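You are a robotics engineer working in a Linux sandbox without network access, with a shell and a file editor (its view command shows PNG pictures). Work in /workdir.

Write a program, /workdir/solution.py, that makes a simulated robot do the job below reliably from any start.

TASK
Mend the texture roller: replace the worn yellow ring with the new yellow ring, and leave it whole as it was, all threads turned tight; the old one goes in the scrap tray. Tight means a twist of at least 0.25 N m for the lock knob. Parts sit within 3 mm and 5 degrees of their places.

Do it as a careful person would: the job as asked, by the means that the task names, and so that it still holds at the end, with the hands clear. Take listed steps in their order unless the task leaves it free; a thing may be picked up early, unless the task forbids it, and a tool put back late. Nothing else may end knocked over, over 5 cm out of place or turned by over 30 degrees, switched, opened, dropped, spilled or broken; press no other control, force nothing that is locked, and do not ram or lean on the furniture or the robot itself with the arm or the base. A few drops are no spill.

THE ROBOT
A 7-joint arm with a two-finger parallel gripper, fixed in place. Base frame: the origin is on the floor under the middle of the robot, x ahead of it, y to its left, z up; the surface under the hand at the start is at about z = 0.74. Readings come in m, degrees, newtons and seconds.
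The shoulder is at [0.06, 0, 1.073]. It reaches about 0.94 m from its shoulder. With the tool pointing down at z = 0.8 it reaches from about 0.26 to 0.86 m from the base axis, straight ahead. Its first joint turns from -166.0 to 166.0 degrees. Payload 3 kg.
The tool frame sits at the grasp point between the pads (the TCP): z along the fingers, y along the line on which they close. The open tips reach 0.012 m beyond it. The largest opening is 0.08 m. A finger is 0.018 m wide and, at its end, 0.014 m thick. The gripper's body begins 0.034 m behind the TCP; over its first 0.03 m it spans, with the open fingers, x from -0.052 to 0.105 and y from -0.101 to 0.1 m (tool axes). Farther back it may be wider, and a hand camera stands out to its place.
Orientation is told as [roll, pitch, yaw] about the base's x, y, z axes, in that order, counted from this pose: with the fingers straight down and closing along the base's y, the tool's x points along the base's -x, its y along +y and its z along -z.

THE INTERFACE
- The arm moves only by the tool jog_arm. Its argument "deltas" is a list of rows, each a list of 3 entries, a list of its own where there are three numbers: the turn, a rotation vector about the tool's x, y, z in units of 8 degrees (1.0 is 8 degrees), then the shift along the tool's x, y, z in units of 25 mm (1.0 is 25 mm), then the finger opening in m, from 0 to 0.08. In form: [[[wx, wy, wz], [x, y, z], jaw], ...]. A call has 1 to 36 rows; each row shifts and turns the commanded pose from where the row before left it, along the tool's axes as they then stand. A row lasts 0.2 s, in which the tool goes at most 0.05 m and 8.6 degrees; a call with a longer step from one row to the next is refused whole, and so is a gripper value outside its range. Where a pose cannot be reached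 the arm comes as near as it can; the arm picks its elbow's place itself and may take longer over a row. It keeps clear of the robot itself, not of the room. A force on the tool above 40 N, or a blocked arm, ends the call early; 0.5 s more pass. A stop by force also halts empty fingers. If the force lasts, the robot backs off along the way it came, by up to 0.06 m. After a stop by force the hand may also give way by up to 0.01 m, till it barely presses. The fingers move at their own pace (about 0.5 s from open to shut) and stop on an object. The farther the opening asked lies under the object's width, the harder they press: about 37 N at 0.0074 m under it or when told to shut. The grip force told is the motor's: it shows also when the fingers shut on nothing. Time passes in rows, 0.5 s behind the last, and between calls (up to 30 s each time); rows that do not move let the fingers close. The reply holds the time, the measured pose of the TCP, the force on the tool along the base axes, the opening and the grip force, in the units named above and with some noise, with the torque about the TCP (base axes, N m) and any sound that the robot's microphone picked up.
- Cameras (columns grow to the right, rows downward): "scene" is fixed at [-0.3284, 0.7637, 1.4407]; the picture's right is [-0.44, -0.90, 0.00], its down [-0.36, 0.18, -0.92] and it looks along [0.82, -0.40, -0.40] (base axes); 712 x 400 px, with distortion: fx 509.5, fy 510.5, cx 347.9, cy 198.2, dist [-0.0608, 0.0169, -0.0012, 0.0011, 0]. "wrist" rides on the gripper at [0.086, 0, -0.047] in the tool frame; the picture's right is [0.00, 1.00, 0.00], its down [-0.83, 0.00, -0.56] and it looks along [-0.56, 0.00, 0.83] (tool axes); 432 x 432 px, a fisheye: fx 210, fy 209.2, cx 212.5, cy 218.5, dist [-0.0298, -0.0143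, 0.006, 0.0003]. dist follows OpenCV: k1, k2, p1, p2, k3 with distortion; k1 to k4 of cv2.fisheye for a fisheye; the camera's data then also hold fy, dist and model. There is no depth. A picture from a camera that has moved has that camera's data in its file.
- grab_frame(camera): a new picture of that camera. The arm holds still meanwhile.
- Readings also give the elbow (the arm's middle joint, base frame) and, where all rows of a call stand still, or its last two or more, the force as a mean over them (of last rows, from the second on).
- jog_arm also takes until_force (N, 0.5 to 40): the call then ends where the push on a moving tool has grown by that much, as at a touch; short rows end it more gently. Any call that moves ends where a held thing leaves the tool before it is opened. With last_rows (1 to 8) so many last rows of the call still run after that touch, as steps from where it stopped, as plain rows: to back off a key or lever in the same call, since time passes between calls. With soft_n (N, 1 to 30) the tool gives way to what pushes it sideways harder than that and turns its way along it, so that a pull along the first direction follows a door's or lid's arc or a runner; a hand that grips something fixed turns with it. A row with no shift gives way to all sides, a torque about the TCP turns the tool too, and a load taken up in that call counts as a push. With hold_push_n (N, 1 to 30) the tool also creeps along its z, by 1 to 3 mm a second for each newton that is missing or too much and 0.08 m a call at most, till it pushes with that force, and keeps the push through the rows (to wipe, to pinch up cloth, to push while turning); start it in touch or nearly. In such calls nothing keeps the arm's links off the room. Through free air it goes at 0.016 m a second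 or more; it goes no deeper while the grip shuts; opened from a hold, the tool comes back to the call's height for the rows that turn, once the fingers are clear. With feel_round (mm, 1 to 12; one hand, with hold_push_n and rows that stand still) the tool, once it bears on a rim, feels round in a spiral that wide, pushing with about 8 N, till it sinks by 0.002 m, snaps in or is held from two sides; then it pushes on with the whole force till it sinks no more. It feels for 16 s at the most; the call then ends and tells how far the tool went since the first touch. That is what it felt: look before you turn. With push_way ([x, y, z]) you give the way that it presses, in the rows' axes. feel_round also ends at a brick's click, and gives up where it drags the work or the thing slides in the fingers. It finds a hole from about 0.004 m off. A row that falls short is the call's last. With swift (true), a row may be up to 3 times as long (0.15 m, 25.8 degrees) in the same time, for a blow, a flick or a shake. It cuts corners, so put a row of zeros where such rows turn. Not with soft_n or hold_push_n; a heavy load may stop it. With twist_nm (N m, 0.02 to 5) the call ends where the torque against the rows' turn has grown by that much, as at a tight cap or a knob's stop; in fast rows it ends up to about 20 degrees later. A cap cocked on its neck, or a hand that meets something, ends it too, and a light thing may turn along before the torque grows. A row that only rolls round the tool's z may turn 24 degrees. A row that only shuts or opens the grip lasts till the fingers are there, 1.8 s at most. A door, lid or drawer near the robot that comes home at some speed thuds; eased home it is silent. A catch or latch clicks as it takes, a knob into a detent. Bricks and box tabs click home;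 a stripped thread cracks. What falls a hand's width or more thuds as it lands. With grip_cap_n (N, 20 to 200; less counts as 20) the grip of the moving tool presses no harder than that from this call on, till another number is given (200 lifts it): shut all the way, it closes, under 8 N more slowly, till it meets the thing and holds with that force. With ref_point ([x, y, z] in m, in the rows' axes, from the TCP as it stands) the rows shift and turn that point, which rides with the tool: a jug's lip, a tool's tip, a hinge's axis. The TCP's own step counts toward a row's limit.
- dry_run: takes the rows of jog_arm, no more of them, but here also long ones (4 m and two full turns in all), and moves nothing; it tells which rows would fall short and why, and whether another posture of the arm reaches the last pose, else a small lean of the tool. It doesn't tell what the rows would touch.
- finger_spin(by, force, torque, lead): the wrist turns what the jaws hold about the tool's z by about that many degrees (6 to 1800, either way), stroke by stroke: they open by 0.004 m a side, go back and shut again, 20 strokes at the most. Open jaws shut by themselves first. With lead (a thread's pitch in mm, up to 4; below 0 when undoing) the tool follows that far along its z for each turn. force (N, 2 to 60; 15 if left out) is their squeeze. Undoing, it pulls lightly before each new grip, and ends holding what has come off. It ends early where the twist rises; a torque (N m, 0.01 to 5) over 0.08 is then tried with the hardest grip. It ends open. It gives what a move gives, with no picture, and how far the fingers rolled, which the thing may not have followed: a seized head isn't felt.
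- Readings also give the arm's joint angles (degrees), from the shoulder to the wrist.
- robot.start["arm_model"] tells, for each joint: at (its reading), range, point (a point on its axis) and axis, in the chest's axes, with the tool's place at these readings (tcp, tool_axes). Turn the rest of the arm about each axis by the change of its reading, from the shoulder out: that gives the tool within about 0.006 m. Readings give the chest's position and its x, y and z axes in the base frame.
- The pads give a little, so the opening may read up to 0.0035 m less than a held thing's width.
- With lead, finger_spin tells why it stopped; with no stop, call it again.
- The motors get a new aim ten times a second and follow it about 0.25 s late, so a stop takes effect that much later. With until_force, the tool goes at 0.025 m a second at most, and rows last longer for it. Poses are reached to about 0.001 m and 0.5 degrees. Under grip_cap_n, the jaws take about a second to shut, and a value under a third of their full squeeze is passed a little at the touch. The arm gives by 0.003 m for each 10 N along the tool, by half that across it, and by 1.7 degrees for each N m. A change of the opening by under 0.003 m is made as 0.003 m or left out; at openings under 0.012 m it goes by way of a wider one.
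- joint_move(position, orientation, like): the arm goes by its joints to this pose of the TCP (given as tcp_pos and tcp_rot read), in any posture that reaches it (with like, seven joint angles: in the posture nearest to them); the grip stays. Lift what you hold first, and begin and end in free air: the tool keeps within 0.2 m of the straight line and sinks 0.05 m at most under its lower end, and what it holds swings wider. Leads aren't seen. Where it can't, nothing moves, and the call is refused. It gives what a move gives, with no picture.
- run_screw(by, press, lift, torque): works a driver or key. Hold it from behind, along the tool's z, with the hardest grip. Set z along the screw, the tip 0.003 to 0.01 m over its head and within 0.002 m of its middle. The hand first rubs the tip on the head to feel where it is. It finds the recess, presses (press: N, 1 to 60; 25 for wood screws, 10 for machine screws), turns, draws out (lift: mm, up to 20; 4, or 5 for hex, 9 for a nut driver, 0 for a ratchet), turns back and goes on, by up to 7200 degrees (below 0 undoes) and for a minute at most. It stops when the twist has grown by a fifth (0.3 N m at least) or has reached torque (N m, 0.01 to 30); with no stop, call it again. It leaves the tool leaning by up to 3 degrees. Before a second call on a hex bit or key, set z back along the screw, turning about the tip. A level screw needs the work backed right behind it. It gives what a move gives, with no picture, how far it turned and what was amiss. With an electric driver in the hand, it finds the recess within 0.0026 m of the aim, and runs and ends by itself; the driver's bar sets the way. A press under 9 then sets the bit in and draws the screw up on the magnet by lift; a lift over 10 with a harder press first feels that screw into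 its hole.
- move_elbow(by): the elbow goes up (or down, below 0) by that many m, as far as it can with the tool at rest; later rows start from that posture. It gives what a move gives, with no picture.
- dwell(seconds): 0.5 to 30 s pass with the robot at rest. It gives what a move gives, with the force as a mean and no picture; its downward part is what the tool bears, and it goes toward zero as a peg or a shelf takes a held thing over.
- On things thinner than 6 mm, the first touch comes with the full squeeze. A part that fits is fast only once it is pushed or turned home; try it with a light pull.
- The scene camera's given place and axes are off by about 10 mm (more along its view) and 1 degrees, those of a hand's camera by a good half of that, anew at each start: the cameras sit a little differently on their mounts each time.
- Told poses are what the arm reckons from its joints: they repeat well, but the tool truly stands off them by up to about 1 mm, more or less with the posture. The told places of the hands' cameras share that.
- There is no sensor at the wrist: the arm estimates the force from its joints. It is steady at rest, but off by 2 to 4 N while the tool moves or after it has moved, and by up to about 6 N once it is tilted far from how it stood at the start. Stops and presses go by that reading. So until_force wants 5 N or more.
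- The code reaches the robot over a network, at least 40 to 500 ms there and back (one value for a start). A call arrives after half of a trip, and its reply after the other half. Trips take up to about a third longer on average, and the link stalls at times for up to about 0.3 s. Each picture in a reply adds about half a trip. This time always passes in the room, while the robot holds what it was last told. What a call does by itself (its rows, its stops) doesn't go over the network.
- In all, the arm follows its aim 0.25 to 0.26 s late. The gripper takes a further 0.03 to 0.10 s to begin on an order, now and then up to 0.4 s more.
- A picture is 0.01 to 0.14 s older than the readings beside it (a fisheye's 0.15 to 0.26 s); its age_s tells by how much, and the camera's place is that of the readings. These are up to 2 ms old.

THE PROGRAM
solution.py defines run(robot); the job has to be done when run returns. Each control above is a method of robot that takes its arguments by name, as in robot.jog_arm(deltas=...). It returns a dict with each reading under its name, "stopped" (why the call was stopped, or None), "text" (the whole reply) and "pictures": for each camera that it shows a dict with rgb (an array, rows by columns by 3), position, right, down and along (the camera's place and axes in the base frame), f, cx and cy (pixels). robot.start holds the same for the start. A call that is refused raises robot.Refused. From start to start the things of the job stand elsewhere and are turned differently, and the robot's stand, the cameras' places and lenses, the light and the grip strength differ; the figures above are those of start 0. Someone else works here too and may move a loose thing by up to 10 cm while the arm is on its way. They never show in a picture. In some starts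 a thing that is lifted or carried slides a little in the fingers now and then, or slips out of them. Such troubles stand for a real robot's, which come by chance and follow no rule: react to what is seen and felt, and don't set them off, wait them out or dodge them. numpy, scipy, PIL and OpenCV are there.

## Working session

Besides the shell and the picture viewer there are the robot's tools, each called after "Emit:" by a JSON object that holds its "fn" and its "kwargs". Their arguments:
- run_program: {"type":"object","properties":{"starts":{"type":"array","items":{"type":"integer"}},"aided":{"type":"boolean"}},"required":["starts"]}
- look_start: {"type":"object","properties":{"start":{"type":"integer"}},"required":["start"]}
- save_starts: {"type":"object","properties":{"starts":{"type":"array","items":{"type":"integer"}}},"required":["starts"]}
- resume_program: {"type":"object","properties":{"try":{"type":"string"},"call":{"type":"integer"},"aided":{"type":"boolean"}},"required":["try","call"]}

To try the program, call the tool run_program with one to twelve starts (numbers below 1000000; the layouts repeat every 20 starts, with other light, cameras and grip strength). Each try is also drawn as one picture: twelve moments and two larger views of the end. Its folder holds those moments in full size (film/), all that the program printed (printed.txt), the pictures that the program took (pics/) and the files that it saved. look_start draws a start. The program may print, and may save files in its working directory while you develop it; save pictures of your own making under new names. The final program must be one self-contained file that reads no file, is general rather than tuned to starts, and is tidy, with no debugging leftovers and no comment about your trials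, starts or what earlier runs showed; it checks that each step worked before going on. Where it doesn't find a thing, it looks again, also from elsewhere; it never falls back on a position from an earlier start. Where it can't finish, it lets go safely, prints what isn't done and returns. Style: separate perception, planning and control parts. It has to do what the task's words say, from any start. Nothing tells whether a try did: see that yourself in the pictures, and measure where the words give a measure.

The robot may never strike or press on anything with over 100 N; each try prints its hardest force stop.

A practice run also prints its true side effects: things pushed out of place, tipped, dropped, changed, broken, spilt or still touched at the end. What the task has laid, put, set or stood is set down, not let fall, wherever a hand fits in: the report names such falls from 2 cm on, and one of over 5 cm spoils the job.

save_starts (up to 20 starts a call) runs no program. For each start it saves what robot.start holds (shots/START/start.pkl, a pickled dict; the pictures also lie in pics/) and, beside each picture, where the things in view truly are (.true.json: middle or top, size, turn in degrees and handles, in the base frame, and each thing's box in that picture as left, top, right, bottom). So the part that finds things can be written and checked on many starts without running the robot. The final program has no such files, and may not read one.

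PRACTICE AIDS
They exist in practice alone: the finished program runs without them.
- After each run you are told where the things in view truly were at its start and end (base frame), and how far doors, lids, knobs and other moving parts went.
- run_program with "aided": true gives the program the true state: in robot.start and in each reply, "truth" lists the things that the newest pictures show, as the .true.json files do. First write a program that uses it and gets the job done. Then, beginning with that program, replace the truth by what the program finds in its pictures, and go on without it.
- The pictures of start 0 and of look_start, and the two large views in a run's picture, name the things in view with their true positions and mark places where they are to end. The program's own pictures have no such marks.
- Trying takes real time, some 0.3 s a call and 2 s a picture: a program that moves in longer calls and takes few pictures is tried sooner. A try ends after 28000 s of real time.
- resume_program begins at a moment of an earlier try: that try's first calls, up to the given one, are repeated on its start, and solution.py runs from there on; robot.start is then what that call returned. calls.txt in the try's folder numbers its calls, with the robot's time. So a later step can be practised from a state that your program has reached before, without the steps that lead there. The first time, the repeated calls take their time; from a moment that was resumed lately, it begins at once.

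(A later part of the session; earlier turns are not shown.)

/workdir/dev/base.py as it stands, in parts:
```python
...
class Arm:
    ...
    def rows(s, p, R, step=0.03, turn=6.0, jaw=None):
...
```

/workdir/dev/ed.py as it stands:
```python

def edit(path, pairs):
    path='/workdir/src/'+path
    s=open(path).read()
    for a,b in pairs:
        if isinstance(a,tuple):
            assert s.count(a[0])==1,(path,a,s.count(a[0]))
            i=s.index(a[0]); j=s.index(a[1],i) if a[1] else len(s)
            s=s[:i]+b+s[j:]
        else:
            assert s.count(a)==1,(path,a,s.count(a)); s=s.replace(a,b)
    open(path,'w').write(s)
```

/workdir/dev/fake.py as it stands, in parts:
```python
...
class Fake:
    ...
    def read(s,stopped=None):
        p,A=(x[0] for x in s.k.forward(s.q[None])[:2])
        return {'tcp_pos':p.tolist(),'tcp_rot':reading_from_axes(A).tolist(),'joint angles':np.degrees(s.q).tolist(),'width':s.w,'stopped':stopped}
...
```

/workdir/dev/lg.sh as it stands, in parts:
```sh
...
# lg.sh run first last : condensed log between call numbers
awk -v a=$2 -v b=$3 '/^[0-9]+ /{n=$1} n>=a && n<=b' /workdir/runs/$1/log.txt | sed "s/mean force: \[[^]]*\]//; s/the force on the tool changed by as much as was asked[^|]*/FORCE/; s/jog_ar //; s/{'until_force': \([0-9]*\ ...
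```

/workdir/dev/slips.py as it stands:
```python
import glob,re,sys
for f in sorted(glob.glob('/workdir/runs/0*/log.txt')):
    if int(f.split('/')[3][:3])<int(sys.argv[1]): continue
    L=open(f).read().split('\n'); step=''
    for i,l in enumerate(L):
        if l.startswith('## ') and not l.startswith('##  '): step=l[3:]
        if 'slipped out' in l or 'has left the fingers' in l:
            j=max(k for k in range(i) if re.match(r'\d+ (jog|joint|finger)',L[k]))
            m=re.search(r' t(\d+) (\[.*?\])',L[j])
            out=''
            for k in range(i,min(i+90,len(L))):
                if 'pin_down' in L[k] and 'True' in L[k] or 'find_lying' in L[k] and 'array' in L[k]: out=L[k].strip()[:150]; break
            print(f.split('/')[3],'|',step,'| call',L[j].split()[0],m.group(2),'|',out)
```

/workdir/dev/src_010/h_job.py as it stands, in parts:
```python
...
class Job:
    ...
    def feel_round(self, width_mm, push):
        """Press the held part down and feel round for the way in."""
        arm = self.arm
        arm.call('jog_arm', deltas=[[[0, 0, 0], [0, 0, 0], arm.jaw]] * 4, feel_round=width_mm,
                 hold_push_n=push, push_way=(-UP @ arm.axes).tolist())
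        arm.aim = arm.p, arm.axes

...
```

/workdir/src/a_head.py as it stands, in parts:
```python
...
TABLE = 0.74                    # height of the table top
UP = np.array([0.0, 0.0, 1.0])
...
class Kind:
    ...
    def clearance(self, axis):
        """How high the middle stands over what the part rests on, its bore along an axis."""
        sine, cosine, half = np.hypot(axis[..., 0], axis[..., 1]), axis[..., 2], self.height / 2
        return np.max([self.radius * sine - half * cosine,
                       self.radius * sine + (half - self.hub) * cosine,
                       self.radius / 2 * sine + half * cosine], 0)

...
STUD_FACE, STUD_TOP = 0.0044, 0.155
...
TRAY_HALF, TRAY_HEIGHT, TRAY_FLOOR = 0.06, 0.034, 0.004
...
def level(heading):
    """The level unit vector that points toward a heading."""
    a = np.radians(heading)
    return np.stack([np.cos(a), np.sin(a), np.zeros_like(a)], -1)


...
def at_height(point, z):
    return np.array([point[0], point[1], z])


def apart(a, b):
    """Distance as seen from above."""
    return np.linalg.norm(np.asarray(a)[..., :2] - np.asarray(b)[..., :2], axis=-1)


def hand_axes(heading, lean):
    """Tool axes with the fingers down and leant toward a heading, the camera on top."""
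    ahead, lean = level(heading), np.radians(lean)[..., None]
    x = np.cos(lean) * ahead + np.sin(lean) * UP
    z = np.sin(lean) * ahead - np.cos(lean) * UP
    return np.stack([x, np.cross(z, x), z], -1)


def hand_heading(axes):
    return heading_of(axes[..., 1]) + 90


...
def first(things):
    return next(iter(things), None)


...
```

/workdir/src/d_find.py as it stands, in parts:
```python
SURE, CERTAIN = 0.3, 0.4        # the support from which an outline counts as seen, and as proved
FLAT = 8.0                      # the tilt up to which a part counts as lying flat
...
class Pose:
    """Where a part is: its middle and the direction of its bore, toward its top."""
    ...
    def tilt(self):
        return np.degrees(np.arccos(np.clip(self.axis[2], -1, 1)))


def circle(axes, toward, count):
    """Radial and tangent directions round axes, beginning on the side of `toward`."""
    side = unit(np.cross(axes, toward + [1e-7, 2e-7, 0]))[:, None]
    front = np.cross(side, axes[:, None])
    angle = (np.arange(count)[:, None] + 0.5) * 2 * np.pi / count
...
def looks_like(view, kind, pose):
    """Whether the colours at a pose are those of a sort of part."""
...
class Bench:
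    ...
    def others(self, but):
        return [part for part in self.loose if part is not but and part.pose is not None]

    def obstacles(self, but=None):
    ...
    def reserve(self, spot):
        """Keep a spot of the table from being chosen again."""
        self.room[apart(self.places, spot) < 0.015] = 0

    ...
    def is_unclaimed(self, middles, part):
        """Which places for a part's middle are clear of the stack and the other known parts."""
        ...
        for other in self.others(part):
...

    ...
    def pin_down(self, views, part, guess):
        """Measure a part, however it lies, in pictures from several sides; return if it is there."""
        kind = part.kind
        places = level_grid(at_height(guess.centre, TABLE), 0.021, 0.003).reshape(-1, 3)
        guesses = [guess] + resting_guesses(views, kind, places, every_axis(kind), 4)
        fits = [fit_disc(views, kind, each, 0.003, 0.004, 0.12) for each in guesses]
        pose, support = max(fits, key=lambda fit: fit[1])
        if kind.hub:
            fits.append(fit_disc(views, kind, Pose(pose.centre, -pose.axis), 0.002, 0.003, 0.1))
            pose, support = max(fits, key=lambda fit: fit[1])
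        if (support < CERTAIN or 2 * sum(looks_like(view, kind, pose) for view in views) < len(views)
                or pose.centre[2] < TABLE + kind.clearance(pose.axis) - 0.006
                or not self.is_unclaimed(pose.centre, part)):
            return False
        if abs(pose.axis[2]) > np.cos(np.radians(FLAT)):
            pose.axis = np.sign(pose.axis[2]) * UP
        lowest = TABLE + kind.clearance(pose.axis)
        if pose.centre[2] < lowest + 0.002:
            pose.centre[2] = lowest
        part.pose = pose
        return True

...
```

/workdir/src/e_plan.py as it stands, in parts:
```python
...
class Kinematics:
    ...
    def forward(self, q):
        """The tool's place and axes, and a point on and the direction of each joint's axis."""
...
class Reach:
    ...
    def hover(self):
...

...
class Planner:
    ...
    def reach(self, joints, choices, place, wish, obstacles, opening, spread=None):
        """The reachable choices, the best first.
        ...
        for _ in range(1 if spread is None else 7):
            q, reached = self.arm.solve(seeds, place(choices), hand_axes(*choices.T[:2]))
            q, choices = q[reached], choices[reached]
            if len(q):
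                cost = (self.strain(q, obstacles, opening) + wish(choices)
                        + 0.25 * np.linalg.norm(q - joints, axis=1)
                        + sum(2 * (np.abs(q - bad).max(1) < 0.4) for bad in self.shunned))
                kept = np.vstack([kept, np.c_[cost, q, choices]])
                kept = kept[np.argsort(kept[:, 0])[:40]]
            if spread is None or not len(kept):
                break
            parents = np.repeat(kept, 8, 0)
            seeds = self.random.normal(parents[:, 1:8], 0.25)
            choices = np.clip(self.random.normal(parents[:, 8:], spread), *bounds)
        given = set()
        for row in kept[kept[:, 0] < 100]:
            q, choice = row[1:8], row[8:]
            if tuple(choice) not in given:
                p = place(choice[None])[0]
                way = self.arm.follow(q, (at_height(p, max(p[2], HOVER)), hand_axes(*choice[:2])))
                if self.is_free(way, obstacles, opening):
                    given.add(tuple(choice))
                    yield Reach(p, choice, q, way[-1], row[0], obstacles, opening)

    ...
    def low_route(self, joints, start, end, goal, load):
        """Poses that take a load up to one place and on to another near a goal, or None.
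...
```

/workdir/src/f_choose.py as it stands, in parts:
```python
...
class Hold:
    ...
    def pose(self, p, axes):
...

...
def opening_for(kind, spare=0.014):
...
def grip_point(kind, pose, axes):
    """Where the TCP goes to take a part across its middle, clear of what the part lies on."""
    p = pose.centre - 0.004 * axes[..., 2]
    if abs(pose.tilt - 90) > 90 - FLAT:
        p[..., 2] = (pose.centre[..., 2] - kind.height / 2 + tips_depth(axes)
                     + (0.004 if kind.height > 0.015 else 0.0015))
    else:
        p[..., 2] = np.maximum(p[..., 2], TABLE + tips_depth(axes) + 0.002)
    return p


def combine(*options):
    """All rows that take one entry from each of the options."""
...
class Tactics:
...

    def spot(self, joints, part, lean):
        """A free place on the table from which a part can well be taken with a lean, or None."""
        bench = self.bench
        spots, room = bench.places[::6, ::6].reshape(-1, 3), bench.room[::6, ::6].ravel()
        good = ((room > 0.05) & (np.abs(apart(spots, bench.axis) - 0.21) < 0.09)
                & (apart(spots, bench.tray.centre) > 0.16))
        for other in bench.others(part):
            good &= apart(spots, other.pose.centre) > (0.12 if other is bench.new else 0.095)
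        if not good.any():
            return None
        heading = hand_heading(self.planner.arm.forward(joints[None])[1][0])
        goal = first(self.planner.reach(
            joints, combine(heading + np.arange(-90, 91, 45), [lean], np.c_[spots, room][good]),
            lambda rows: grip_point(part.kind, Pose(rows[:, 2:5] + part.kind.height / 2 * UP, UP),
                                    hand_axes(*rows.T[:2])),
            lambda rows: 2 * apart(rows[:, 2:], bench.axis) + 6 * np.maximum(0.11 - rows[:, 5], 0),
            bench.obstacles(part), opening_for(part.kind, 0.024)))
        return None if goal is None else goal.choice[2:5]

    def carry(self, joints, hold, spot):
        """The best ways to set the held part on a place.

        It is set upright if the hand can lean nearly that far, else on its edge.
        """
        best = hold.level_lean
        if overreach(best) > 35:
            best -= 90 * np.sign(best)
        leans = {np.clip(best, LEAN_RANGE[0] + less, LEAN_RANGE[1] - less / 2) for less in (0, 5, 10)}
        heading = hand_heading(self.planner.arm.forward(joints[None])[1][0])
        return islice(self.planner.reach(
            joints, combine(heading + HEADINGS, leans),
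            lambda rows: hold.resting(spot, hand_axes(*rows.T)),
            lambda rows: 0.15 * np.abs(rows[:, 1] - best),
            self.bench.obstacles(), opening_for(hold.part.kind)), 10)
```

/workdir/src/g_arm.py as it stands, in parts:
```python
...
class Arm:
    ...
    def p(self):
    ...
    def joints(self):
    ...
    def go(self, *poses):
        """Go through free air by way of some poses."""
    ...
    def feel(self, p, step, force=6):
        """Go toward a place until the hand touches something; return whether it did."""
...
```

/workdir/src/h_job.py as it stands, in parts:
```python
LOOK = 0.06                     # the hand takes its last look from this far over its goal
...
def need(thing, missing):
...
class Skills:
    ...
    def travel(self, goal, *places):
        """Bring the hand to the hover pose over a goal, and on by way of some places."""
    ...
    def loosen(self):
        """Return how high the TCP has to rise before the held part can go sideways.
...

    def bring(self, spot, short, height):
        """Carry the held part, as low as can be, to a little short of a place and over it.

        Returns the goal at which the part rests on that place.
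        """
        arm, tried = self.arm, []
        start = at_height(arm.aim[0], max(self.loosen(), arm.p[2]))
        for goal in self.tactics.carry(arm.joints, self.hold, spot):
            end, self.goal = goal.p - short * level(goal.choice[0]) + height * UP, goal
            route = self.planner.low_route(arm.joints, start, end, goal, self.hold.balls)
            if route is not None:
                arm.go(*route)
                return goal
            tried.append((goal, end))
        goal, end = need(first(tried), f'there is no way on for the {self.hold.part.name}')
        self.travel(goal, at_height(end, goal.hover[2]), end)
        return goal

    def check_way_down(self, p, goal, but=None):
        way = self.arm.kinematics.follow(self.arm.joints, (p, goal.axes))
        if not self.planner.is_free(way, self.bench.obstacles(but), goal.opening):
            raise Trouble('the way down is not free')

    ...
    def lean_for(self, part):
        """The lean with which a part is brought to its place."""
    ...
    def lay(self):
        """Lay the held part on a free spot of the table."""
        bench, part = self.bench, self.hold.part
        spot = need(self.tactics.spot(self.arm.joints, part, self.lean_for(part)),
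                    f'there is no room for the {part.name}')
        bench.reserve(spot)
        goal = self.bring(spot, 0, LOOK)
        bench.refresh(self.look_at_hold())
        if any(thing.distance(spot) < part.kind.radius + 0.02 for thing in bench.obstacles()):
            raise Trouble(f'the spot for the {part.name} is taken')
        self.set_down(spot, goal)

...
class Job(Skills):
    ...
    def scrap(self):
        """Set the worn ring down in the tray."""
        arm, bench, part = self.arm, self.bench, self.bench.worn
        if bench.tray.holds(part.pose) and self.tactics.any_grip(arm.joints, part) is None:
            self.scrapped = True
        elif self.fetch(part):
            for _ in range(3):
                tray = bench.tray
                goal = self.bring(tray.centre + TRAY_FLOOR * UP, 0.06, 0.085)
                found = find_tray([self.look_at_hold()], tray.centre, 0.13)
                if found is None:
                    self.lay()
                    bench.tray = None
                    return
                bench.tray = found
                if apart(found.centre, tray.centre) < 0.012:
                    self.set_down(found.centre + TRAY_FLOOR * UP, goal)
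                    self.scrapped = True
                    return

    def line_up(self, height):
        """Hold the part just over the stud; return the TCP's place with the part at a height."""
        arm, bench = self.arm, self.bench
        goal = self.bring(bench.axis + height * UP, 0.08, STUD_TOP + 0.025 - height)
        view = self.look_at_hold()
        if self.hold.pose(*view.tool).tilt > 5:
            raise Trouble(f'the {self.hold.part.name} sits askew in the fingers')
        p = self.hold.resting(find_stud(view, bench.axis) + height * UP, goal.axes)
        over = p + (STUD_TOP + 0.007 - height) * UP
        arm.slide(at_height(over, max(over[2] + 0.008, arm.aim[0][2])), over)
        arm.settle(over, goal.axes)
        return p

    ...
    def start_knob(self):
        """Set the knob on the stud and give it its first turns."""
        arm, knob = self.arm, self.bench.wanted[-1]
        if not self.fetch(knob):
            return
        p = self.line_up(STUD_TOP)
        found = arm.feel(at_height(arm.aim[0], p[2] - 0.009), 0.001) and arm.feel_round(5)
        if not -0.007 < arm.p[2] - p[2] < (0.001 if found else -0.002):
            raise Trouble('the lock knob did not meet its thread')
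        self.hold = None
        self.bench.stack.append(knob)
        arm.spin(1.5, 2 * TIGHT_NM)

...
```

```bash
cd /workdir && sed -n 416p runs/015_start115/log.txt | cut -c1-700; for r in runs/01[345]*; do awk '/## put on the lock knob/{f=1} f&&/until_force.: 6/{l=$0} f&&/feel_round|finger/{print FILENAME; print l; print; exit}' $r/log.txt | sed 's/mean force: \[[^]]*\]//; s/the force on the tool changed by as much as was asked[^|]*/FORCE/; s/the commanded pose is now the measured one//' | cut -c1-330; done | tail -60
```

```text
257 jog_ar 4 {'hold_push_n': 8, 'feel_round': 5} t752 [0.321, -0.7461, 0.9066] [0.0, 0.4, -165.6] F [1.8, -2.0, 0.4] w 0.0393 stopped in row 4: the force on the tool passed its limit at 43 N (the readings are from after the stop); the commanded pose is now the measured one mean force: [0.08, 1.51, 5.79]|the tool went since the first touch: [0.0, 0.0001, -0.0006]|stops so far: 1, the hardest at 43 N 
runs/013_start2/log.txt
282 jog_ar 15 {'until_force': 6} t723 [0.3567, 0.5695, 0.9079] [-0.1, -0.3, 120.0] F [-0.1, 6.4, 0.2] w 0.0385 stopped in row 12: FORCE
283 finger 0 {'by': 540.0, 'lead': 1.5, 'force': 25, 'torque': 0.5} t763 [0.3569, 0.5693, 0.9055] [-0.7, 0.3, 120.0] F [1.4, 1.6, 0.7] w 0.0586  |fingers rolled: 540.0|strokes: 5 [ 34.  31.  32. 106. -22.  49. -44.]
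runs/013_start4/log.txt
325 jog_ar 15 {'until_force': 6} t841 [0.3244, -0.5301, 0.9108] [-0.1, 0.0, -135.1] F [1.5, 0.0, -1.4] w 0.0394 stopped in row 11: FORCE
326 jog_ar 4 {'feel_round': 4, 'hold_push_n': 8} t849 [0.3222, -0.533, 0.9078] [0.2, -0.1, -135.1] F [2.1, -1.4, -0.1] w 0.0394 stopped in row 4: it sank and bears again, or is held from two sides;  |the tool went since the first touch: [-0.0025, -0.003, -0.0029] 
runs/013_start5/log.txt
308 jog_ar 15 {'until_force': 6} t825 [0.3501, 0.6543, 0.9104] [0.3, -0.1, 135.3] F [1.9, 1.0, 2.2] w 0.039 stopped in row 10: FORCE
309 jog_ar 4 {'feel_round': 4, 'hold_push_n': 8} t831 [0.3489, 0.6553, 0.9075] [0.2, -0.1, 135.3] F [0.1, -1.0, 1.8] w 0.0388 stopped in row 4: it sank and bears again, or is held from two sides;  |the tool went since the first touch: [-0.0012, 0.0008, -0.0029] 
runs/014_start100/log.txt
304 jog_ar 15 {'until_force': 6} t856 [0.7817, 0.2149, 0.9074] [0.1, 0.0, 89.7] F [0.2, 2.0, -0.6] w 0.0395 stopped in row 11: FORCE
305 finger 0 {'by': 540.0, 'lead': 1.5, 'force': 25, 'torque': 0.5} t887 [0.7815, 0.215, 0.9055] [0.2, 0.2, -90.7] F [0.5, 0.0, -1.1] w 0.0608  |fingers rolled: 540.0|strokes: 4 [ 29.  49. -18.  71.  15.  62. 100.]
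runs/014_start101/log.txt
346 jog_ar 15 {'until_force': 6} t910 [0.2984, 0.7556, 0.91] [-0.2, -0.3, -15.0] F [1.5, 1.5, 1.0] w 0.0385 stopped in row 12: FORCE
347 jog_ar 4 {'feel_round': 4, 'hold_push_n': 8} t918 [0.3005, 0.7549, 0.9067] [0.0, 0.1, -15.4] F [2.4, 3.1, 2.0] w 0.0385 stopped in row 4: it sank and bears again, or is held from two sides;  |the tool went since the first touch: [0.0021, -0.0006, -0.0034] 
runs/014_start103/log.txt
287 jog_ar 15 {'until_force': 6} t738 [0.3586, 0.568, 0.9103] [0.0, 0.0, 134.9] F [-1.2, -1.4, 1.0] w 0.0397 stopped in row 9: FORCE
288 jog_ar 4 {'feel_round': 4, 'hold_push_n': 8} t744 [0.3569, 0.5695, 0.9074] [0.0, 0.2, 135.0] F [0.3, 0.6, 1.0] w 0.0397 stopped in row 4: it sank and bears again, or is held from two sides;  |the tool went since the first touch: [-0.0018, 0.0014, -0.0031] 
runs/014_start106/log.txt
292 jog_ar 15 {'until_force': 6} t731 [0.552, -0.2006, 0.9103] [0.0, -0.1, 29.7] F [-1.3, 0.2, 1.6] w 0.0389 stopped in row 11: FORCE
293 jog_ar 4 {'feel_round': 4, 'hold_push_n': 8} t736 [0.5544, -0.2004, 0.9074] [-0.1, -0.1, 29.9] F [-0.6, -0.7, 0.7] w 0.0389 stopped in row 4: it sank and bears again, or is held from two sides;  |the tool went since the first touch: [0.0023, 0.0003, -0.0028] 
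runs/014_start107/log.txt
284 jog_ar 15 {'until_force': 6} t781 [0.7552, -0.1983, 0.9108] [0.2, 0.0, -89.6] F [0.1, 0.1, 1.0] w 0.0389 stopped in row 13: FORCE
285 finger 0 {'by': 540.0, 'lead': 1.5, 'force': 25, 'torque': 0.5} t822 [0.7551, -0.2012, 0.9102] [-0.2, -0.1, -90.2] F [-2.2, -1.1, -1.5] w 0.0592  |fingers rolled: 540.0|strokes: 4 [ -4.  42. -16.  82.  13.  58.  67.]
runs/014_start108/log.txt
277 jog_ar 15 {'until_force': 6} t716 [0.5696, 0.3565, 0.9107] [0.0, -0.1, 104.4] F [-1.5, 0.4, 1.6] w 0.0394 stopped in row 11: FORCE
278 jog_ar 4 {'feel_round': 4, 'hold_push_n': 8} t722 [0.5688, 0.3582, 0.9075] [0.1, -0.1, 104.4] F [-1.0, -0.3, 2.4] w 0.0394 stopped in row 4: it sank and bears again, or is held from two sides;  |the tool went since the first touch: [-0.0008, 0.0016, -0.0031] 
runs/014_start111/log.txt
287 jog_ar 15 {'until_force': 6} t809 [0.2537, 0.7532, 0.9111] [0.1, 0.0, 150.1] F [-0.4, -1.4, 0.9] w 0.0386 stopped in row 12: FORCE
288 jog_ar 4 {'feel_round': 4, 'hold_push_n': 8} t815 [0.251, 0.754, 0.9078] [0.0, 0.0, 150.1] F [-0.1, -5.4, 3.4] w 0.0386 stopped in row 4: it sank and bears again, or is held from two sides;  |the tool went since the first touch: [-0.0026, 0.0008, -0.0031] 
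runs/014_start114/log.txt
280 jog_ar 15 {'until_force': 6} t704 [0.2515, 0.6537, 0.9107] [0.2, 0.2, 150.1] F [1.4, -0.4, -0.4] w 0.0395 stopped in row 12: FORCE
281 jog_ar 4 {'feel_round': 4, 'hold_push_n': 8} t710 [0.2495, 0.6547, 0.9077] [0.0, 0.2, 149.8] F [0.7, -2.4, 0.9] w 0.0395 stopped in row 4: it sank and bears again, or is held from two sides;  |the tool went since the first touch: [-0.0021, 0.001, -0.003] 
runs/014_start116/log.txt
291 jog_ar 15 {'until_force': 6} t781 [0.6411, 0.3545, 0.9105] [0.1, -0.3, 90.5] F [0.2, 2.6, 1.5] w 0.0386 stopped in row 9: FORCE
292 jog_ar 4 {'feel_round': 4, 'hold_push_n': 8} t788 [0.6402, 0.3569, 0.9072] [0.1, -0.2, 90.4] F [1.9, 1.8, 1.3] w 0.0386 stopped in row 4: it sank and bears again, or is held from two sides;  |the tool went since the first touch: [-0.0012, 0.0025, -0.0031] 
runs/014_start117/log.txt
283 jog_ar 15 {'until_force': 6} t702 [0.352, 0.7051, 0.9108] [-0.2, 0.3, 149.9] F [0.7, -0.1, 2.4] w 0.0393 stopped in row 12: FORCE
284 jog_ar 4 {'feel_round': 4, 'hold_push_n': 8} t707 [0.3492, 0.7056, 0.9078] [-0.3, 0.3, 149.9] F [0.8, 0.9, 2.6] w 0.0393 stopped in row 4: it sank and bears again, or is held from two sides;  |the tool went since the first touch: [-0.0026, 0.0005, -0.0031] 
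runs/015_start107/log.txt
252 jog_ar 18 {'until_force': 6} t717 [0.7535, -0.2018, 0.9097] [-0.1, 0.3, 60.3] F [1.4, -0.7, 1.3] w 0.0389 stopped in row 12: FORCE
253 jog_ar 4 {'hold_push_n': 8, 'feel_round': 5} t723 [0.7542, -0.2024, 0.9073] [-0.2, 0.2, 60.4] F [0.9, -0.2, 0.9] w 0.0389 stopped in row 4: it sank and bears again, or is held from two sides;  |the tool went since the first touch: [0.0, 0.0, -0.0001] 
runs/015_start109/log.txt
245 jog_ar 16 {'until_force': 6} t695 [0.5709, 0.4266, 0.9107] [-0.2, 0.3, 90.3] F [-0.8, -2.2, 0.6] w 0.0396 stopped in row 10: FORCE
246 jog_ar 4 {'hold_push_n': 8, 'feel_round': 5} t702 [0.569, 0.4282, 0.9072] [0.1, 0.4, 90.3] F [0.7, -2.6, 1.1] w 0.0396 stopped in row 4: it sank and bears again, or is held from two sides;  |the tool went since the first touch: [-0.0019, 0.0014, -0.0033] 
runs/015_start110/log.txt
322 jog_ar 16 {'until_force': 6} t834 [0.3001, 0.7063, 0.911] [-0.2, 0.3, 150.3] F [-0.1, -0.8, 1.1] w 0.0385 stopped in row 12: FORCE
323 jog_ar 4 {'hold_push_n': 8, 'feel_round': 5} t840 [0.2981, 0.7061, 0.9079] [-0.1, 0.5, 149.8] F [0.3, 0.2, 1.8] w 0.0385 stopped in row 4: it sank and bears again, or is held from two sides;  |the tool went since the first touch: [-0.0021, -0.0001, -0.0031] 
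runs/015_start112/log.txt
273 jog_ar 17 {'until_force': 6} t724 [0.2515, -0.6048, 0.9072] [0.2, 0.0, -0.1] F [0.2, 3.0, -4.1] w 0.0389 stopped in row 10: FORCE
274 jog_ar 4 {'hold_push_n': 8, 'feel_round': 5} t730 [0.2511, -0.6045, 0.9075] [-0.6, -0.4, 0.0] F [0.0, 0.2, -0.1] w 0.0389 stopped in row 4: it sank and bears again, or is held from two sides;  |the tool went since the first touch: [-0.0003, 0.0007, 0.0003] 
runs/015_start113/log.txt
249 jog_ar 17 {'until_force': 6} t711 [0.2994, 0.6555, 0.9081] [-0.1, 0.5, 135.2] F [3.0, 1.4, 0.8] w 0.0384 stopped in row 13: FORCE
250 jog_ar 4 {'hold_push_n': 8, 'feel_round': 5} t717 [0.2994, 0.6555, 0.908] [0.0, 0.5, 134.9] F [1.4, -1.6, 0.8] w 0.0384 stopped in row 4: it sank and bears again, or is held from two sides;  |the tool went since the first touch: [0.0, 0.0, 0.0] 
runs/015_start115/log.txt
256 jog_ar 16 {'until_force': 6} t742 [0.3211, -0.7463, 0.9073] [-0.2, 0.2, -164.4] F [-0.6, 2.6, 0.6] w 0.0393 stopped in row 11: FORCE
257 jog_ar 4 {'hold_push_n': 8, 'feel_round': 5} t752 [0.321, -0.7461, 0.9066] [0.0, 0.4, -165.6] F [1.8, -2.0, 0.4] w 0.0393 stopped in row 4: the force on the tool passed its limit at 43 N (the readings are from after the stop);  |the tool went since the first touch: [0.0, 0.0001, -0.0006]|stops so far: 1, the hardest at 43 N 
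runs/015_start119/log.txt
302 jog_ar 17 {'until_force': 6} t784 [0.7104, 0.2872, 0.9083] [0.0, -0.3, 105.1] F [1.3, 1.3, 1.0] w 0.0387 stopped in row 12: FORCE
303 jog_ar 4 {'hold_push_n': 8, 'feel_round': 5} t788 [0.7104, 0.2871, 0.9082] [-0.1, -0.1, 105.1] F [1.5, 1.2, 0.7] w 0.0387 stopped in row 4: it sank and bears again, or is held from two sides;  |the tool went since the first touch: [0.0, -0.0001, -0.0001] 
```

```bash
cd /workdir && grep -n "^##\|joint_\|plan spot\|plan carry\|plan bring\|plan lay\|low_route" runs/015_start110/log.txt | cut -c1-190 | sed -n 1,140p
```

```text
2:## look at the bench
30:## take off the lock knob
40:     plan spot [60.11   0.     0.475] cost 0.62 [0.475 0.641 0.756] [  45.   67.   20.   62.  -22.   54. -174.]
41:     plan lay [75.11  0.6 ] cost 0.22 [0.475 0.641 0.755] [  45.   67.   20.   63.  -22.   53. -189.]
42:     low_route [0.3   0.706 0.93 ] [0.432 0.657 0.93 ] [0.469 0.644 0.815] [0.475 0.641 0.815] 
51:## take off the end flange
60:     plan spot [ 0.191 46.     0.259] cost 0.55 [0.256 0.545 0.756] [ 71.  40.   9. 115. -81.  51. -34.]
62:     plan lay [ 0.075 45.7  ] cost 0.23 [0.257 0.545 0.756] [ 70.  40.   9. 115. -81.  51. -35.]
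63:     low_route [0.298 0.706 0.931] [0.279 0.634 0.931] [0.269 0.595 0.816] [0.257 0.545 0.816] 
72:## take off the upper red ring
81:     plan spot [-30.115  46.      0.403] cost 0.58 [0.401 0.523 0.759] [ 63.  48.   5.  98. -60.  60. -39.]
83:     plan lay [-15.084  46.002] cost 0.15 [0.4   0.522 0.759] [ 60.  44.   6. 106. -75.  52. -40.]
84:     low_route [0.296 0.705 0.934] [0.365 0.583 0.934] [0.385 0.549 0.819] [0.4   0.522 0.819] 
93:## take off the top spacer
103:     plan spot [15.094 46.     0.163] cost 0.66 [0.16  0.545 0.756] [ 76.  37.  13. 121. -90.  50. -31.]
105:     plan lay [14.959 45.9  ] cost 0.25 [0.161 0.545 0.757] [ 75.  37.  13. 121. -90.  50. -31.]
106:     low_route [0.294 0.705 0.932] [0.246 0.647 0.932] [0.221 0.616 0.817] [0.161 0.545 0.817] 
116:## take off the green ring
126:     plan spot [-14.828  46.      0.547] cost 0.86 [0.544 0.546 0.759] [ 52.  56.   4.  84. -72.  48. -56.]
128:     plan lay [-14.836  46.   ] cost 0.31 [0.544 0.546 0.758] [ 52.  56.   3.  84. -72.  48. -56.]
129:     low_route [0.296 0.704 0.933] [0.414 0.629 0.933] [0.448 0.608 0.818] [0.544 0.546 0.818] 
131:##   the green ring has slipped out of the fingers
133:## look for the green ring
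151:103 joint_ 0  t375 [0.4612, 0.6341, 0.98] [-0.1, 0.0, -37.6] F [-0.4, -0.5, -0.5] w 0.0798   [58. 43. -0. 68.  0. 69. 95.]
161:## take off the middle spacer
172:     plan spot [164.886  46.      0.499] cost 0.68 [0.502 0.545 0.756] [34. 76. 14. 47. 23. 86. 49.]
174:     plan lay [149.931  46.1  ] cost 0.15 [0.502 0.544 0.757] [30. 66. 17. 68. 29. 68. 54.]
175:     low_route [0.303 0.704 0.932] [0.362 0.657 0.932] [0.393 0.632 0.817] [0.502 0.544 0.817] 
185:## take off the worn yellow ring
194:     plan spot [209.946   0.      0.187] cost 0.91 [0.187 0.641 0.756] [ 72.  46.   7. 100.  -9.  34.  54.]
196:     plan lay [14.954 45.   ] cost 2.32 [0.185 0.641 0.759] [ 92.  46.  -8. 103. -71.  40. -47.]
197:     low_route None 
198:     plan lay [14.954 46.2  ] cost 2.44 [0.185 0.641 0.759] [ 93.  46.  -8. 103. -72.  40. -46.]
199:     low_route None 
200:     plan lay [-0.046 45.   ] cost 2.68 [0.185 0.642 0.759] [ 87.  49.   1.  96. -62.  54. -45.]
201:     low_route None 
202:     plan lay [-0.046 46.2  ] cost 2.76 [0.184 0.642 0.759] [ 88.  49.   1.  96. -63.  55. -44.]
203:     low_route None 
204:     plan lay [314.954  45.   ] cost 3.10 [0.185 0.643 0.759] [ 81.  67.  12.  61. -41.  90. -32.]
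205:     low_route None 
206:     plan lay [314.954  46.2  ] cost 3.10 [0.185 0.643 0.759] [ 83.  68.  10.  60. -40.  91. -32.]
207:     low_route None 
208:     plan lay [-15.046  45.   ] cost 3.50 [0.185 0.642 0.759] [ 84.  54.   6.  87. -54.  67. -42.]
209:     low_route None 
210:     plan lay [29.954 45.   ] cost 3.78 [0.185 0.64  0.759] [105.  47. -25. 107. -78.  21. -46.]
211:     low_route None 
212:     plan lay [-15.046  46.2  ] cost 3.80 [0.185 0.642 0.759] [ 85.  54.   6.  86. -55.  68. -41.]
213:     low_route None 
214:     plan lay [329.954  45.   ] cost 3.85 [0.185 0.643 0.759] [ 82.  59.   9.  75. -47.  79. -37.]
215:     low_route None 
218:133 joint_ 0  t443 [0.1872, 0.6425, 0.9811] [-0.1, 0.0, -169.2] F [-1.6, 0.0, 1.1] w 0.0 the held thing left the tool; the commanded pose is now the measured one heard: thud [  65.   24.
219:##   the worn yellow ring has slipped out of the fingers
221:## look for the worn yellow ring
245:## put the worn yellow ring in the scrap tray
253:     low_route [0.082 0.628 0.815] [0.01  0.742 0.815] [-0.012  0.776  0.844] [-0.012  0.776  0.844] 
264:## put on the new yellow ring
270:##   trouble: the way down is not free
272:## put on the new yellow ring
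277:168 joint_ 0  t512 [0.321, 0.703, 0.9802] [0.1, -0.1, -92.5] F [-0.7, -1.4, 0.6] w 0.0794   [  39.   55.   52.   67.  -42.   77. -180.]
282:     plan spot [42.816 46.     0.499] cost 1.43 [0.497 0.76  0.759] [  65.   83.  -14.   46.  -28.   10. -128.]
283:     plan lay [57.816 34.6  ] cost 0.37 [0.497 0.758 0.761] [  54.   82.   11.   43.  -23.   21. -167.]
284:     low_route None 
285:     plan lay [42.816 34.6  ] cost 0.61 [0.496 0.759 0.761] [  59.   83.    4.   39.  -28.   27. -143.]
286:     low_route None 
287:     plan lay [72.816 34.6  ] cost 1.17 [0.498 0.757 0.761] [  56.   82.    8.   42.    5.   22. -202.]
288:     low_route None 
291:176 joint_ 0  t528 [0.4347, 0.6496, 0.9802] [0.1, 0.0, -122.0] F [-1.4, -0.1, -1.3] w 0.0537   [  48.   44.   19.   69.  -14.   70. -172.]
300:## put on the new yellow ring
309:     low_route [0.495 0.762 0.819] [0.472 0.757 0.819] [0.433 0.749 0.939] [0.217 0.706 0.939] 
320:## put on the middle spacer
324:199 joint_ 0  t581 [0.5011, 0.5454, 0.9802] [0.2, 0.1, -29.9] F [0.1, 0.2, -0.8] w 0.0641   [ 71.  34. -25.  87.  16.  63.  72.]
333:     low_route [0.5   0.545 0.817] [0.405 0.654 0.817] [0.379 0.684 0.937] [0.379 0.684 0.937] 
344:## put on the green ring
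355:     plan spot [151.412  46.      0.499] cost 0.74 [0.502 0.52  0.759] [40. 62. -1. 72. 45. 74. 45.]
356:     plan lay [181.412   7.8  ] cost 0.11 [0.5   0.522 0.757] [ 59.  53. -13.  87.  22.  49.  34.]
357:     low_route [0.419 0.626 0.817] [0.475 0.554 0.817] [0.5   0.522 0.817] [0.5   0.522 0.817] 
366:## put on the green ring
376:     low_route [0.498 0.522 0.819] [0.403 0.652 0.819] [0.379 0.684 0.94 ] [0.379 0.684 0.94 ] 
378:##   the green ring has slipped out of the fingers
380:## look for the green ring
406:## put on the green ring
416:     low_route [0.507 0.54  0.819] [0.4   0.637 0.819] [0.371 0.664 0.939] [0.371 0.664 0.939] 
427:## put on the top spacer
431:267 joint_ 0  t724 [0.1599, 0.5485, 0.9796] [-0.1, 0.0, 120.1] F [-0.8, -0.3, 0.4] w 0.0638   [ 84.   8.  -4. 123.   1.  49. -41.]
438:     low_route [0.162 0.551 0.816] [0.206 0.689 0.816] [0.219 0.727 0.936] [0.219 0.727 0.936] 
450:## put on the upper red ring
459:     low_route [0.4   0.523 0.819] [0.4   0.523 0.819] [0.373 0.55  0.939] [0.217 0.705 0.939] 
469:## put on the end flange
479:     low_route [0.255 0.545 0.817] [0.229 0.645 0.817] [0.218 0.684 0.937] [0.218 0.684 0.937] 
490:## put on the lock knob
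500:     low_route [0.475 0.645 0.816] [0.396 0.677 0.816] [0.359 0.692 0.936] [0.23  0.745 0.936] 
512:## turn the lock knob tight
523:## look the work over
540:## done
```

```bash
cd /workdir && cp -r src dev/src_015 && cat > /tmp/e.py <<'EOF'
exec(open('/workdir/dev/ed.py').read())
edit('d_find.py',[
("""        if (support < CERTAIN or 2 * sum(looks_like(view, kind, pose) for view in views) < len(views)
                or pose.centre[2] < TABLE + kind.clearance(pose.axis) - 0.006
                or not self.is_unclaimed(pose.centre, part)):
            return False
        if abs(pose.axis[2]) > np.cos(np.radians(FLAT)):
            pose.axis = np.sign(pose.axis[2]) * UP
""","""        if (support < (SURE if pose.is_level else CERTAIN)
                or 2 * sum(looks_like(view, kind, pose) for view in views) < len(views)
                or pose.centre[2] < TABLE + kind.clearance(pose.axis) - 0.006
                or not self.is_unclaimed(pose.centre, part)):
            return False
        if pose.is_level:
            pose.axis = np.sign(pose.axis[2]) * UP
"""),
("""        return np.degrees(np.arccos(np.clip(self.axis[2], -1, 1)))
""","""        return np.degrees(np.arccos(np.clip(self.axis[2], -1, 1)))

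    @property
    def is_level(self):
        \"\"\"Whether the part lies flat, either way up.\"\"\"
        return not FLAT <= self.tilt <= 180 - FLAT
"""),
])
edit('e_plan.py',[
("                kept = kept[np.argsort(kept[:, 0])[:40]]\n","                kept = kept[np.argsort(kept[:, 0])]\n"),
("parents = np.repeat(kept, 8, 0)","parents = np.repeat(kept[:40], 8, 0)"),
("for row in kept[kept[:, 0] < 100]:","for row in kept[kept[:, 0] < 100][:200]:"),
])
edit('f_choose.py',[
("    if abs(pose.tilt - 90) > 90 - FLAT:\n","    if pose.is_level:\n"),
(("    def spot(self, joints, part, lean):","    def carry("),
'''    def spots(self, joints, part, lean):
        """Free places on the table from which a part can be taken with a lean, the best first."""
        bench, given = self.bench, []
        spots, room = bench.places[::6, ::6].reshape(-1, 3), bench.room[::6, ::6].ravel()
        good = ((room > 0.05) & (np.abs(apart(spots, bench.axis) - 0.21) < 0.09)
                & (apart(spots, bench.tray.centre) > 0.16))
        for other in bench.others(part):
            good &= apart(spots, other.pose.centre) > (0.12 if other is bench.new else 0.095)
        if not good.any():
            return
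        heading = hand_heading(self.planner.arm.forward(joints[None])[1][0])
        goals = self.planner.reach(
            joints, combine(heading + np.arange(-90, 91, 45), [lean], np.c_[spots, room][good]),
            lambda rows: grip_point(part.kind, Pose(rows[:, 2:5] + part.kind.height / 2 * UP, UP),
                                    hand_axes(*rows.T[:2])),
            lambda rows: 2 * apart(rows[:, 2:], bench.axis) + 6 * np.maximum(0.11 - rows[:, 5], 0),
            bench.obstacles(part), opening_for(part.kind, 0.024))
        for spot in (goal.choice[2:5] for goal in goals):
            if all(apart(spot, other) > 0.06 for other in given):
                given.append(spot)
                yield spot

'''),
])
edit('h_job.py',[
(("    def bring(self, spot, short, height):","    def check_way_down("),
'''    def bring(self, spots, short, height):
        """Carry the held part, as low as can be, to a little short of one of some places.

        Returns that place and the goal at which the part rests on it.
        """
        arm, tried = self.arm, []
        start = at_height(arm.aim[0], max(self.loosen(), arm.p[2]))
        for spot in islice(spots, 6):
            for goal in self.tactics.carry(arm.joints, self.hold, spot):
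                end, self.goal = goal.p - short * level(goal.choice[0]) + height * UP, goal
                route = self.planner.low_route(arm.joints, start, end, goal, self.hold.balls)
                if route is not None:
                    arm.go(*route)
                    return spot, goal
                tried.append((spot, goal, end))
        spot, goal, end = need(first(tried), f'there is no place for the {self.hold.part.name}')
        self.travel(goal, at_height(end, goal.hover[2]), end)
        return spot, goal

'''),
("""        spot = need(self.tactics.spot(self.arm.joints, part, self.lean_for(part)),
                    f'there is no room for the {part.name}')
        bench.reserve(spot)
        goal = self.bring(spot, 0, LOOK)
""","""        spots = self.tactics.spots(self.arm.joints, part, self.lean_for(part))
        spot, goal = self.bring(spots, 0, LOOK)
        bench.reserve(spot)
"""),
("goal = self.bring(tray.centre + TRAY_FLOOR * UP, 0.06, 0.085)","_, goal = self.bring([tray.centre + TRAY_FLOOR * UP], 0.06, 0.085)"),
("goal = self.bring(bench.axis + height * UP, 0.08, STUD_TOP + 0.025 - height)","_, goal = self.bring([bench.axis + height * UP], 0.08, STUD_TOP + 0.025 - height)"),
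("""        found = arm.feel(at_height(arm.aim[0], p[2] - 0.009), 0.001) and arm.feel_round(5)
        if not -0.007 < arm.p[2] - p[2] < (0.001 if found else -0.002):
""","""        touched = arm.feel(at_height(arm.aim[0], p[2] - 0.009), 0.001)
        sank = touched and arm.p[2] > p[2] - 0.002 and arm.feel_round(5)
        if not -0.007 < arm.p[2] - p[2] < (0.001 if sank else -0.002):
"""),
])
EOF
python3 /tmp/e.py && cat dev/fake.py | head -80
```

```text
"""kinematics-only dry run of the job, perception replaced by belief"""
exec(open('/workdir/dev/load.py').read())
import time
class Fake:
    class Refused(Exception): pass
    def __init__(s,i):
        s.start=dict(start(i)); s.k=Kinematics(s.start); s.q=np.radians(s.start['joint angles']); s.w=0.08; s.job=None; s.swings=0; s.high=0; s.n=0
        s.start.update(s.read())
    def read(s,stopped=None):
        p,A=(x[0] for x in s.k.forward(s.q[None])[:2])
        return {'tcp_pos':p.tolist(),'tcp_rot':reading_from_axes(A).tolist(),'joint angles':np.degrees(s.q).tolist(),'width':s.w,'stopped':stopped}
    def jog_arm(s,deltas,until_force=None,feel_round=None,grip_cap_n=None,**k):
        s.n+=1; j=s.job
        if feel_round: return s.read('it sank')
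        p,A=(x[0] for x in s.k.forward(s.q[None])[:2])
        for w,d,jaw in deltas:
            assert np.linalg.norm(d)<=2 and np.linalg.norm(w)<=1.075
            p=p+A@np.array(d)*0.025; A=A@Rotation.from_rotvec(np.radians(np.array(w)*8)).as_matrix()
            q,ok=s.k.solve(s.q[None],p,A)
            if not ok[0]: return s.read('short')
            s.q=q[0]
            if jaw>0.03: s.w=jaw
            if j.hold is not None:
                under=j.hold.pose(p,A).centre[2]-j.hold.part.kind.height/2-TABLE; on=apart(p,j.bench.axis)<0.03
                if under>0.09 and not (on and under<STUD_TOP): s.high+=0.2
                floor=(min(SEATS[len(j.bench.stack)],1) if j.hold.part.kind!=KNOB else STUD_TOP-0.003) if on else 0
                if until_force==6 and under<floor: return s.read('force')
        if grip_cap_n: s.w=s.want
        return s.read()
    def joint_move(s,position,like,orientation):
        s.q=np.radians(like); s.swings+=100 if s.job.hold else 1; return s.read()
    def dwell(s,seconds): return s.read()
    def finger_spin(s,by,**k):
        s.w=0.04 if by<0 else 0.06
        if by<0: s.q=s.k.solve(s.q[None],*(x[0]+d for x,d in zip(s.k.forward(s.q[None])[:2],(0.013*UP,0))))[0][0]
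        return s.read('come off' if by<0 else 'torque asked for')
Arm.picture=lambda self,c='wrist':type('V',(),{'tool':(self.p,self.axes)})
Skills.look_at_hold=lambda self:self.arm.picture()
Bench.refresh=lambda *a:None; Bench.confirm=lambda *a:True
find_stud=lambda v,a:a
find_tray=lambda v,c,h:JOB.bench.tray
Job.inspect=lambda self:setattr(self,'inspected',True)
_close=Skills.close_on
def close_on(self,part,pose): self.arm.robot.want=2*part.kind.radius-0.001; return _close(self,part,pose)
Skills.close_on=close_on
_print=print
def print(*a):
    if 'trouble' in str(a) or V: _print(*a)
V='-v' in sys.argv
for i in [int(x) for x in sys.argv[1:] if x!='-v']:
    t=time.time(); r=Fake(i); JOB=r.job=Job(r); JOB.bench=pickle.load(open(f'/workdir/dev/bench{i}.pkl','rb')); JOB.tactics=Tactics(JOB.planner,JOB.bench)
    _print(i,JOB.work(),'swings',r.swings,'high %.1f s'%r.high,'calls',r.n,'%.0fs'%(time.time()-t))
```

```bash
cd /workdir && cat dev/load.py | head -30; ls dev/bench*.pkl | wc -l; nproc; for i in $(seq 0 19); do echo $i; done | OMP_NUM_THREADS=1 OPENBLAS_NUM_THREADS=1 xargs -P 4 -n 5 python3 dev/fake.py 2>&1 | sort -n
```

```text
import glob, json, pickle, sys, numpy as np, cv2
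np.set_printoptions(precision=4,suppress=True,linewidth=200)
SRC=''.join(open(f).read() for f in sorted(glob.glob('/workdir/src/*.py')))
exec(compile(SRC,'src','exec'))
def layout(i):
    t={}
    for cam in('scene','wrist'):
        for x in json.load(open(f'/workdir/shots/{i}/pics/000_{cam}.true.json'))['things']: t.setdefault(x['name'],x)
    return t
def start(i): return pickle.load(open(f'/workdir/shots/{i}/start.pkl','rb'))
def load_views(f):
    out=[]
    for d in pickle.load(open(f,'rb')):
        v=View.__new__(View); v.__dict__.update(d); out.append(v)
    return out
SURV={s:f'/workdir/runs/00{6 if s in (0,5,10,13) else 7}_start{s}/views.pkl' for s in (0,5,10,13,9,15,18,4)}
def calibrated(s):
    import os
    V=load_views(SURV[s]); f=f'/workdir/dev/cal{s}.pkl'
    for v in V: v._edges={}
    if not os.path.exists(f): pickle.dump(calibrate(V),open(f,'wb'))
    m,P=pickle.load(open(f,'rb'))
    for v in V: v.correct(m); v.mask_hand()
    return V,m,P
def snap(run,i,m):
    o=pickle.load(open(glob.glob(f'/workdir/runs/{run}/snap_{i:03d}_*.pkl')[0],'rb')); s=start(9)
    R=axes_from_reading(s['tcp_rot']); oo,A=View(s['pictures']['wrist']).told
    v=View(o['pictures']['wrist'],(R.T@(oo-s['tcp_pos']),R.T@A),o['state']['width']); v.correct(m); v.mask_hand(); return v,o
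8
2
                                                                      ~~~~^^^^^^^^^^^^^^^^^^^^^^^^^^^^^^^^^^^
                                                                      ~~~~^^^^^^^^^^^^^^^^^^^^^^^^^^^^^^^^^^^
                                                                      ~~~~^^^^^^^^^^^^^^^^^^^^^^^^^^^^^^^^^^^
                                                                      ~~~~^^^^^^^^^^^^^^^^^^^^^^^^^^^^^^^^^^^
    t=time.time(); r=Fake(i); JOB=r.job=Job(r); JOB.bench=pickle.load(open(f'/workdir/dev/bench{i}.pkl','rb')); JOB.tactics=Tactics(JOB.planner,JOB.bench)
    t=time.time(); r=Fake(i); JOB=r.job=Job(r); JOB.bench=pickle.load(open(f'/workdir/dev/bench{i}.pkl','rb')); JOB.tactics=Tactics(JOB.planner,JOB.bench)
    t=time.time(); r=Fake(i); JOB=r.job=Job(r); JOB.bench=pickle.load(open(f'/workdir/dev/bench{i}.pkl','rb')); JOB.tactics=Tactics(JOB.planner,JOB.bench)
    t=time.time(); r=Fake(i); JOB=r.job=Job(r); JOB.bench=pickle.load(open(f'/workdir/dev/bench{i}.pkl','rb')); JOB.tactics=Tactics(JOB.planner,JOB.bench)
  File "/workdir/dev/fake.py", line 51, in <module>
  File "/workdir/dev/fake.py", line 51, in <module>
  File "/workdir/dev/fake.py", line 51, in <module>
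  File "/workdir/dev/fake.py", line 51, in <module>
0 None swings 2 high 28.2 s calls 154 110s
FileNotFoundError: [Errno 2] No such file or directory: '/workdir/dev/bench1.pkl'
FileNotFoundError: [Errno 2] No such file or directory: '/workdir/dev/bench11.pkl'
FileNotFoundError: [Errno 2] No such file or directory: '/workdir/dev/bench16.pkl'
FileNotFoundError: [Errno 2] No such file or directory: '/workdir/dev/bench6.pkl'
Traceback (most recent call last):
Traceback (most recent call last):
Traceback (most recent call last):
Traceback (most recent call last):
5 None swings 1 high 31.0 s calls 145 74s
10 None swings 1 high 38.8 s calls 147 107s
15 None swings 2 high 32.0 s calls 154 115s
```

```bash
cd /workdir && python3 dev/slips.py 13 | cut -c1-215
```

```text
013_start4 | put the worn yellow ring in the scrap tray | call 153 [0.2091, -0.6929, 0.9084] | pin_down worn yellow ring True [ 0.1983 -0.6955  0.75  ] tilt 0 worn yellow ring err [0.3 0.5 0. ] tilt 0 (7s)
014_start101 | put on the middle spacer | call 211 [0.4013, 0.6688, 0.9392] | pin_down middle spacer True [0.4309 0.6481 0.7445] tilt 0 white spacer err [0.9 1.1 0.5] tilt 0 (7s)
014_start101 | put on the end flange | call 302 [0.1909, 0.6162, 0.9088] | pin_down end flange True [0.1882 0.6167 0.745 ] tilt 0 end flange err [1.2 0.7 0. ] tilt 0 (5s)
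014_start106 | take off the end flange | call 50 [0.4195, -0.0687, 0.8506] | pin_down end flange True [ 0.4196 -0.0694  0.745 ] tilt 0 end flange err [-1.4 -0.4  0. ] tilt 0 (7s)
014_start112 | take off the lock knob | call 34 [0.2512, -0.6046, 0.9463] | pin_down lock knob True [ 0.2508 -0.6047  0.9028] tilt 0 lock knob err [-0.2 -0.7  0.8] tilt 0 (28s)
014_start112 | lay the lock knob straight | call 85 [0.1004, -0.6887, 0.9789] | pin_down lock knob True [-0.0189 -0.8968  0.75  ] tilt 0 lock knob err [-2.9  1.2  0. ] tilt 180 (30s)
014_start112 | take off the worn yellow ring | call 193 [0.2476, -0.6052, 0.9401] | pin_down worn yellow ring True [ 0.2491 -0.604   0.8057] tilt 0 worn yellow ring err [-1.9  0.   0.7] tilt 0 (7s)
014_start112 | put on the new yellow ring | call 250 [0.2046, -0.5228, 0.8979] | pin_down new yellow ring True [ 0.2055 -0.5297  0.75  ] tilt 0 new yellow ring err [-2.5  0.3  0. ] tilt 0 (5s)
014_start119 | take off the end flange | call 51 [0.7022, 0.2881, 0.9393] | pin_down end flange True [0.5636 0.5674 0.7644] tilt 83 scrap tray err [22.6 69.4  7.4] tilt 0 (5s)
015_start101 | take off the worn yellow ring | call 129 [0.2971, 0.7545, 0.8486] | 
015_start110 | take off the green ring | call 88 [0.4213, 0.6245, 0.9092] | pin_down green ring True [0.4159 0.627  0.75  ] tilt 0 green ring err [-1.1 -0.   0. ] tilt 0 (3s)
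015_start110 | take off the worn yellow ring | call 133 [0.1872, 0.6425, 0.9811] | pin_down worn yellow ring True [0.0816 0.6269 0.75  ] tilt 0 worn yellow ring err [-1.4  0.9  0. ] tilt 0 (3s)
015_start110 | put on the green ring | call 234 [0.4699, 0.5605, 0.8203] | pin_down green ring True [0.5064 0.542  0.75  ] tilt 0 green ring err [-0.6 -1.   0. ] tilt 0 (5s)
015_start112 | take off the middle spacer | call 113 [0.1155, -0.383, 0.8039] | pin_down middle spacer True [ 0.1104 -0.3821  0.7445] tilt 0 white spacer err [-0.6 -0.1  0.5] tilt 0 (3s)
015_start119 | take off the green ring | call 88 [0.7086, 0.2905, 0.9162] | pin_down green ring True [0.7112 0.288  0.8337] tilt 0 green ring err [ 0.2  1.  -0.3] tilt 0 (3s)
015_start119 | put on the upper red ring | call 241 [0.4912, 0.3051, 0.8184] | pin_down upper red ring True [0.4559 0.2967 0.75  ] tilt 0 red ring err [0.9 0.7 0. ] tilt 0 (5s)
```

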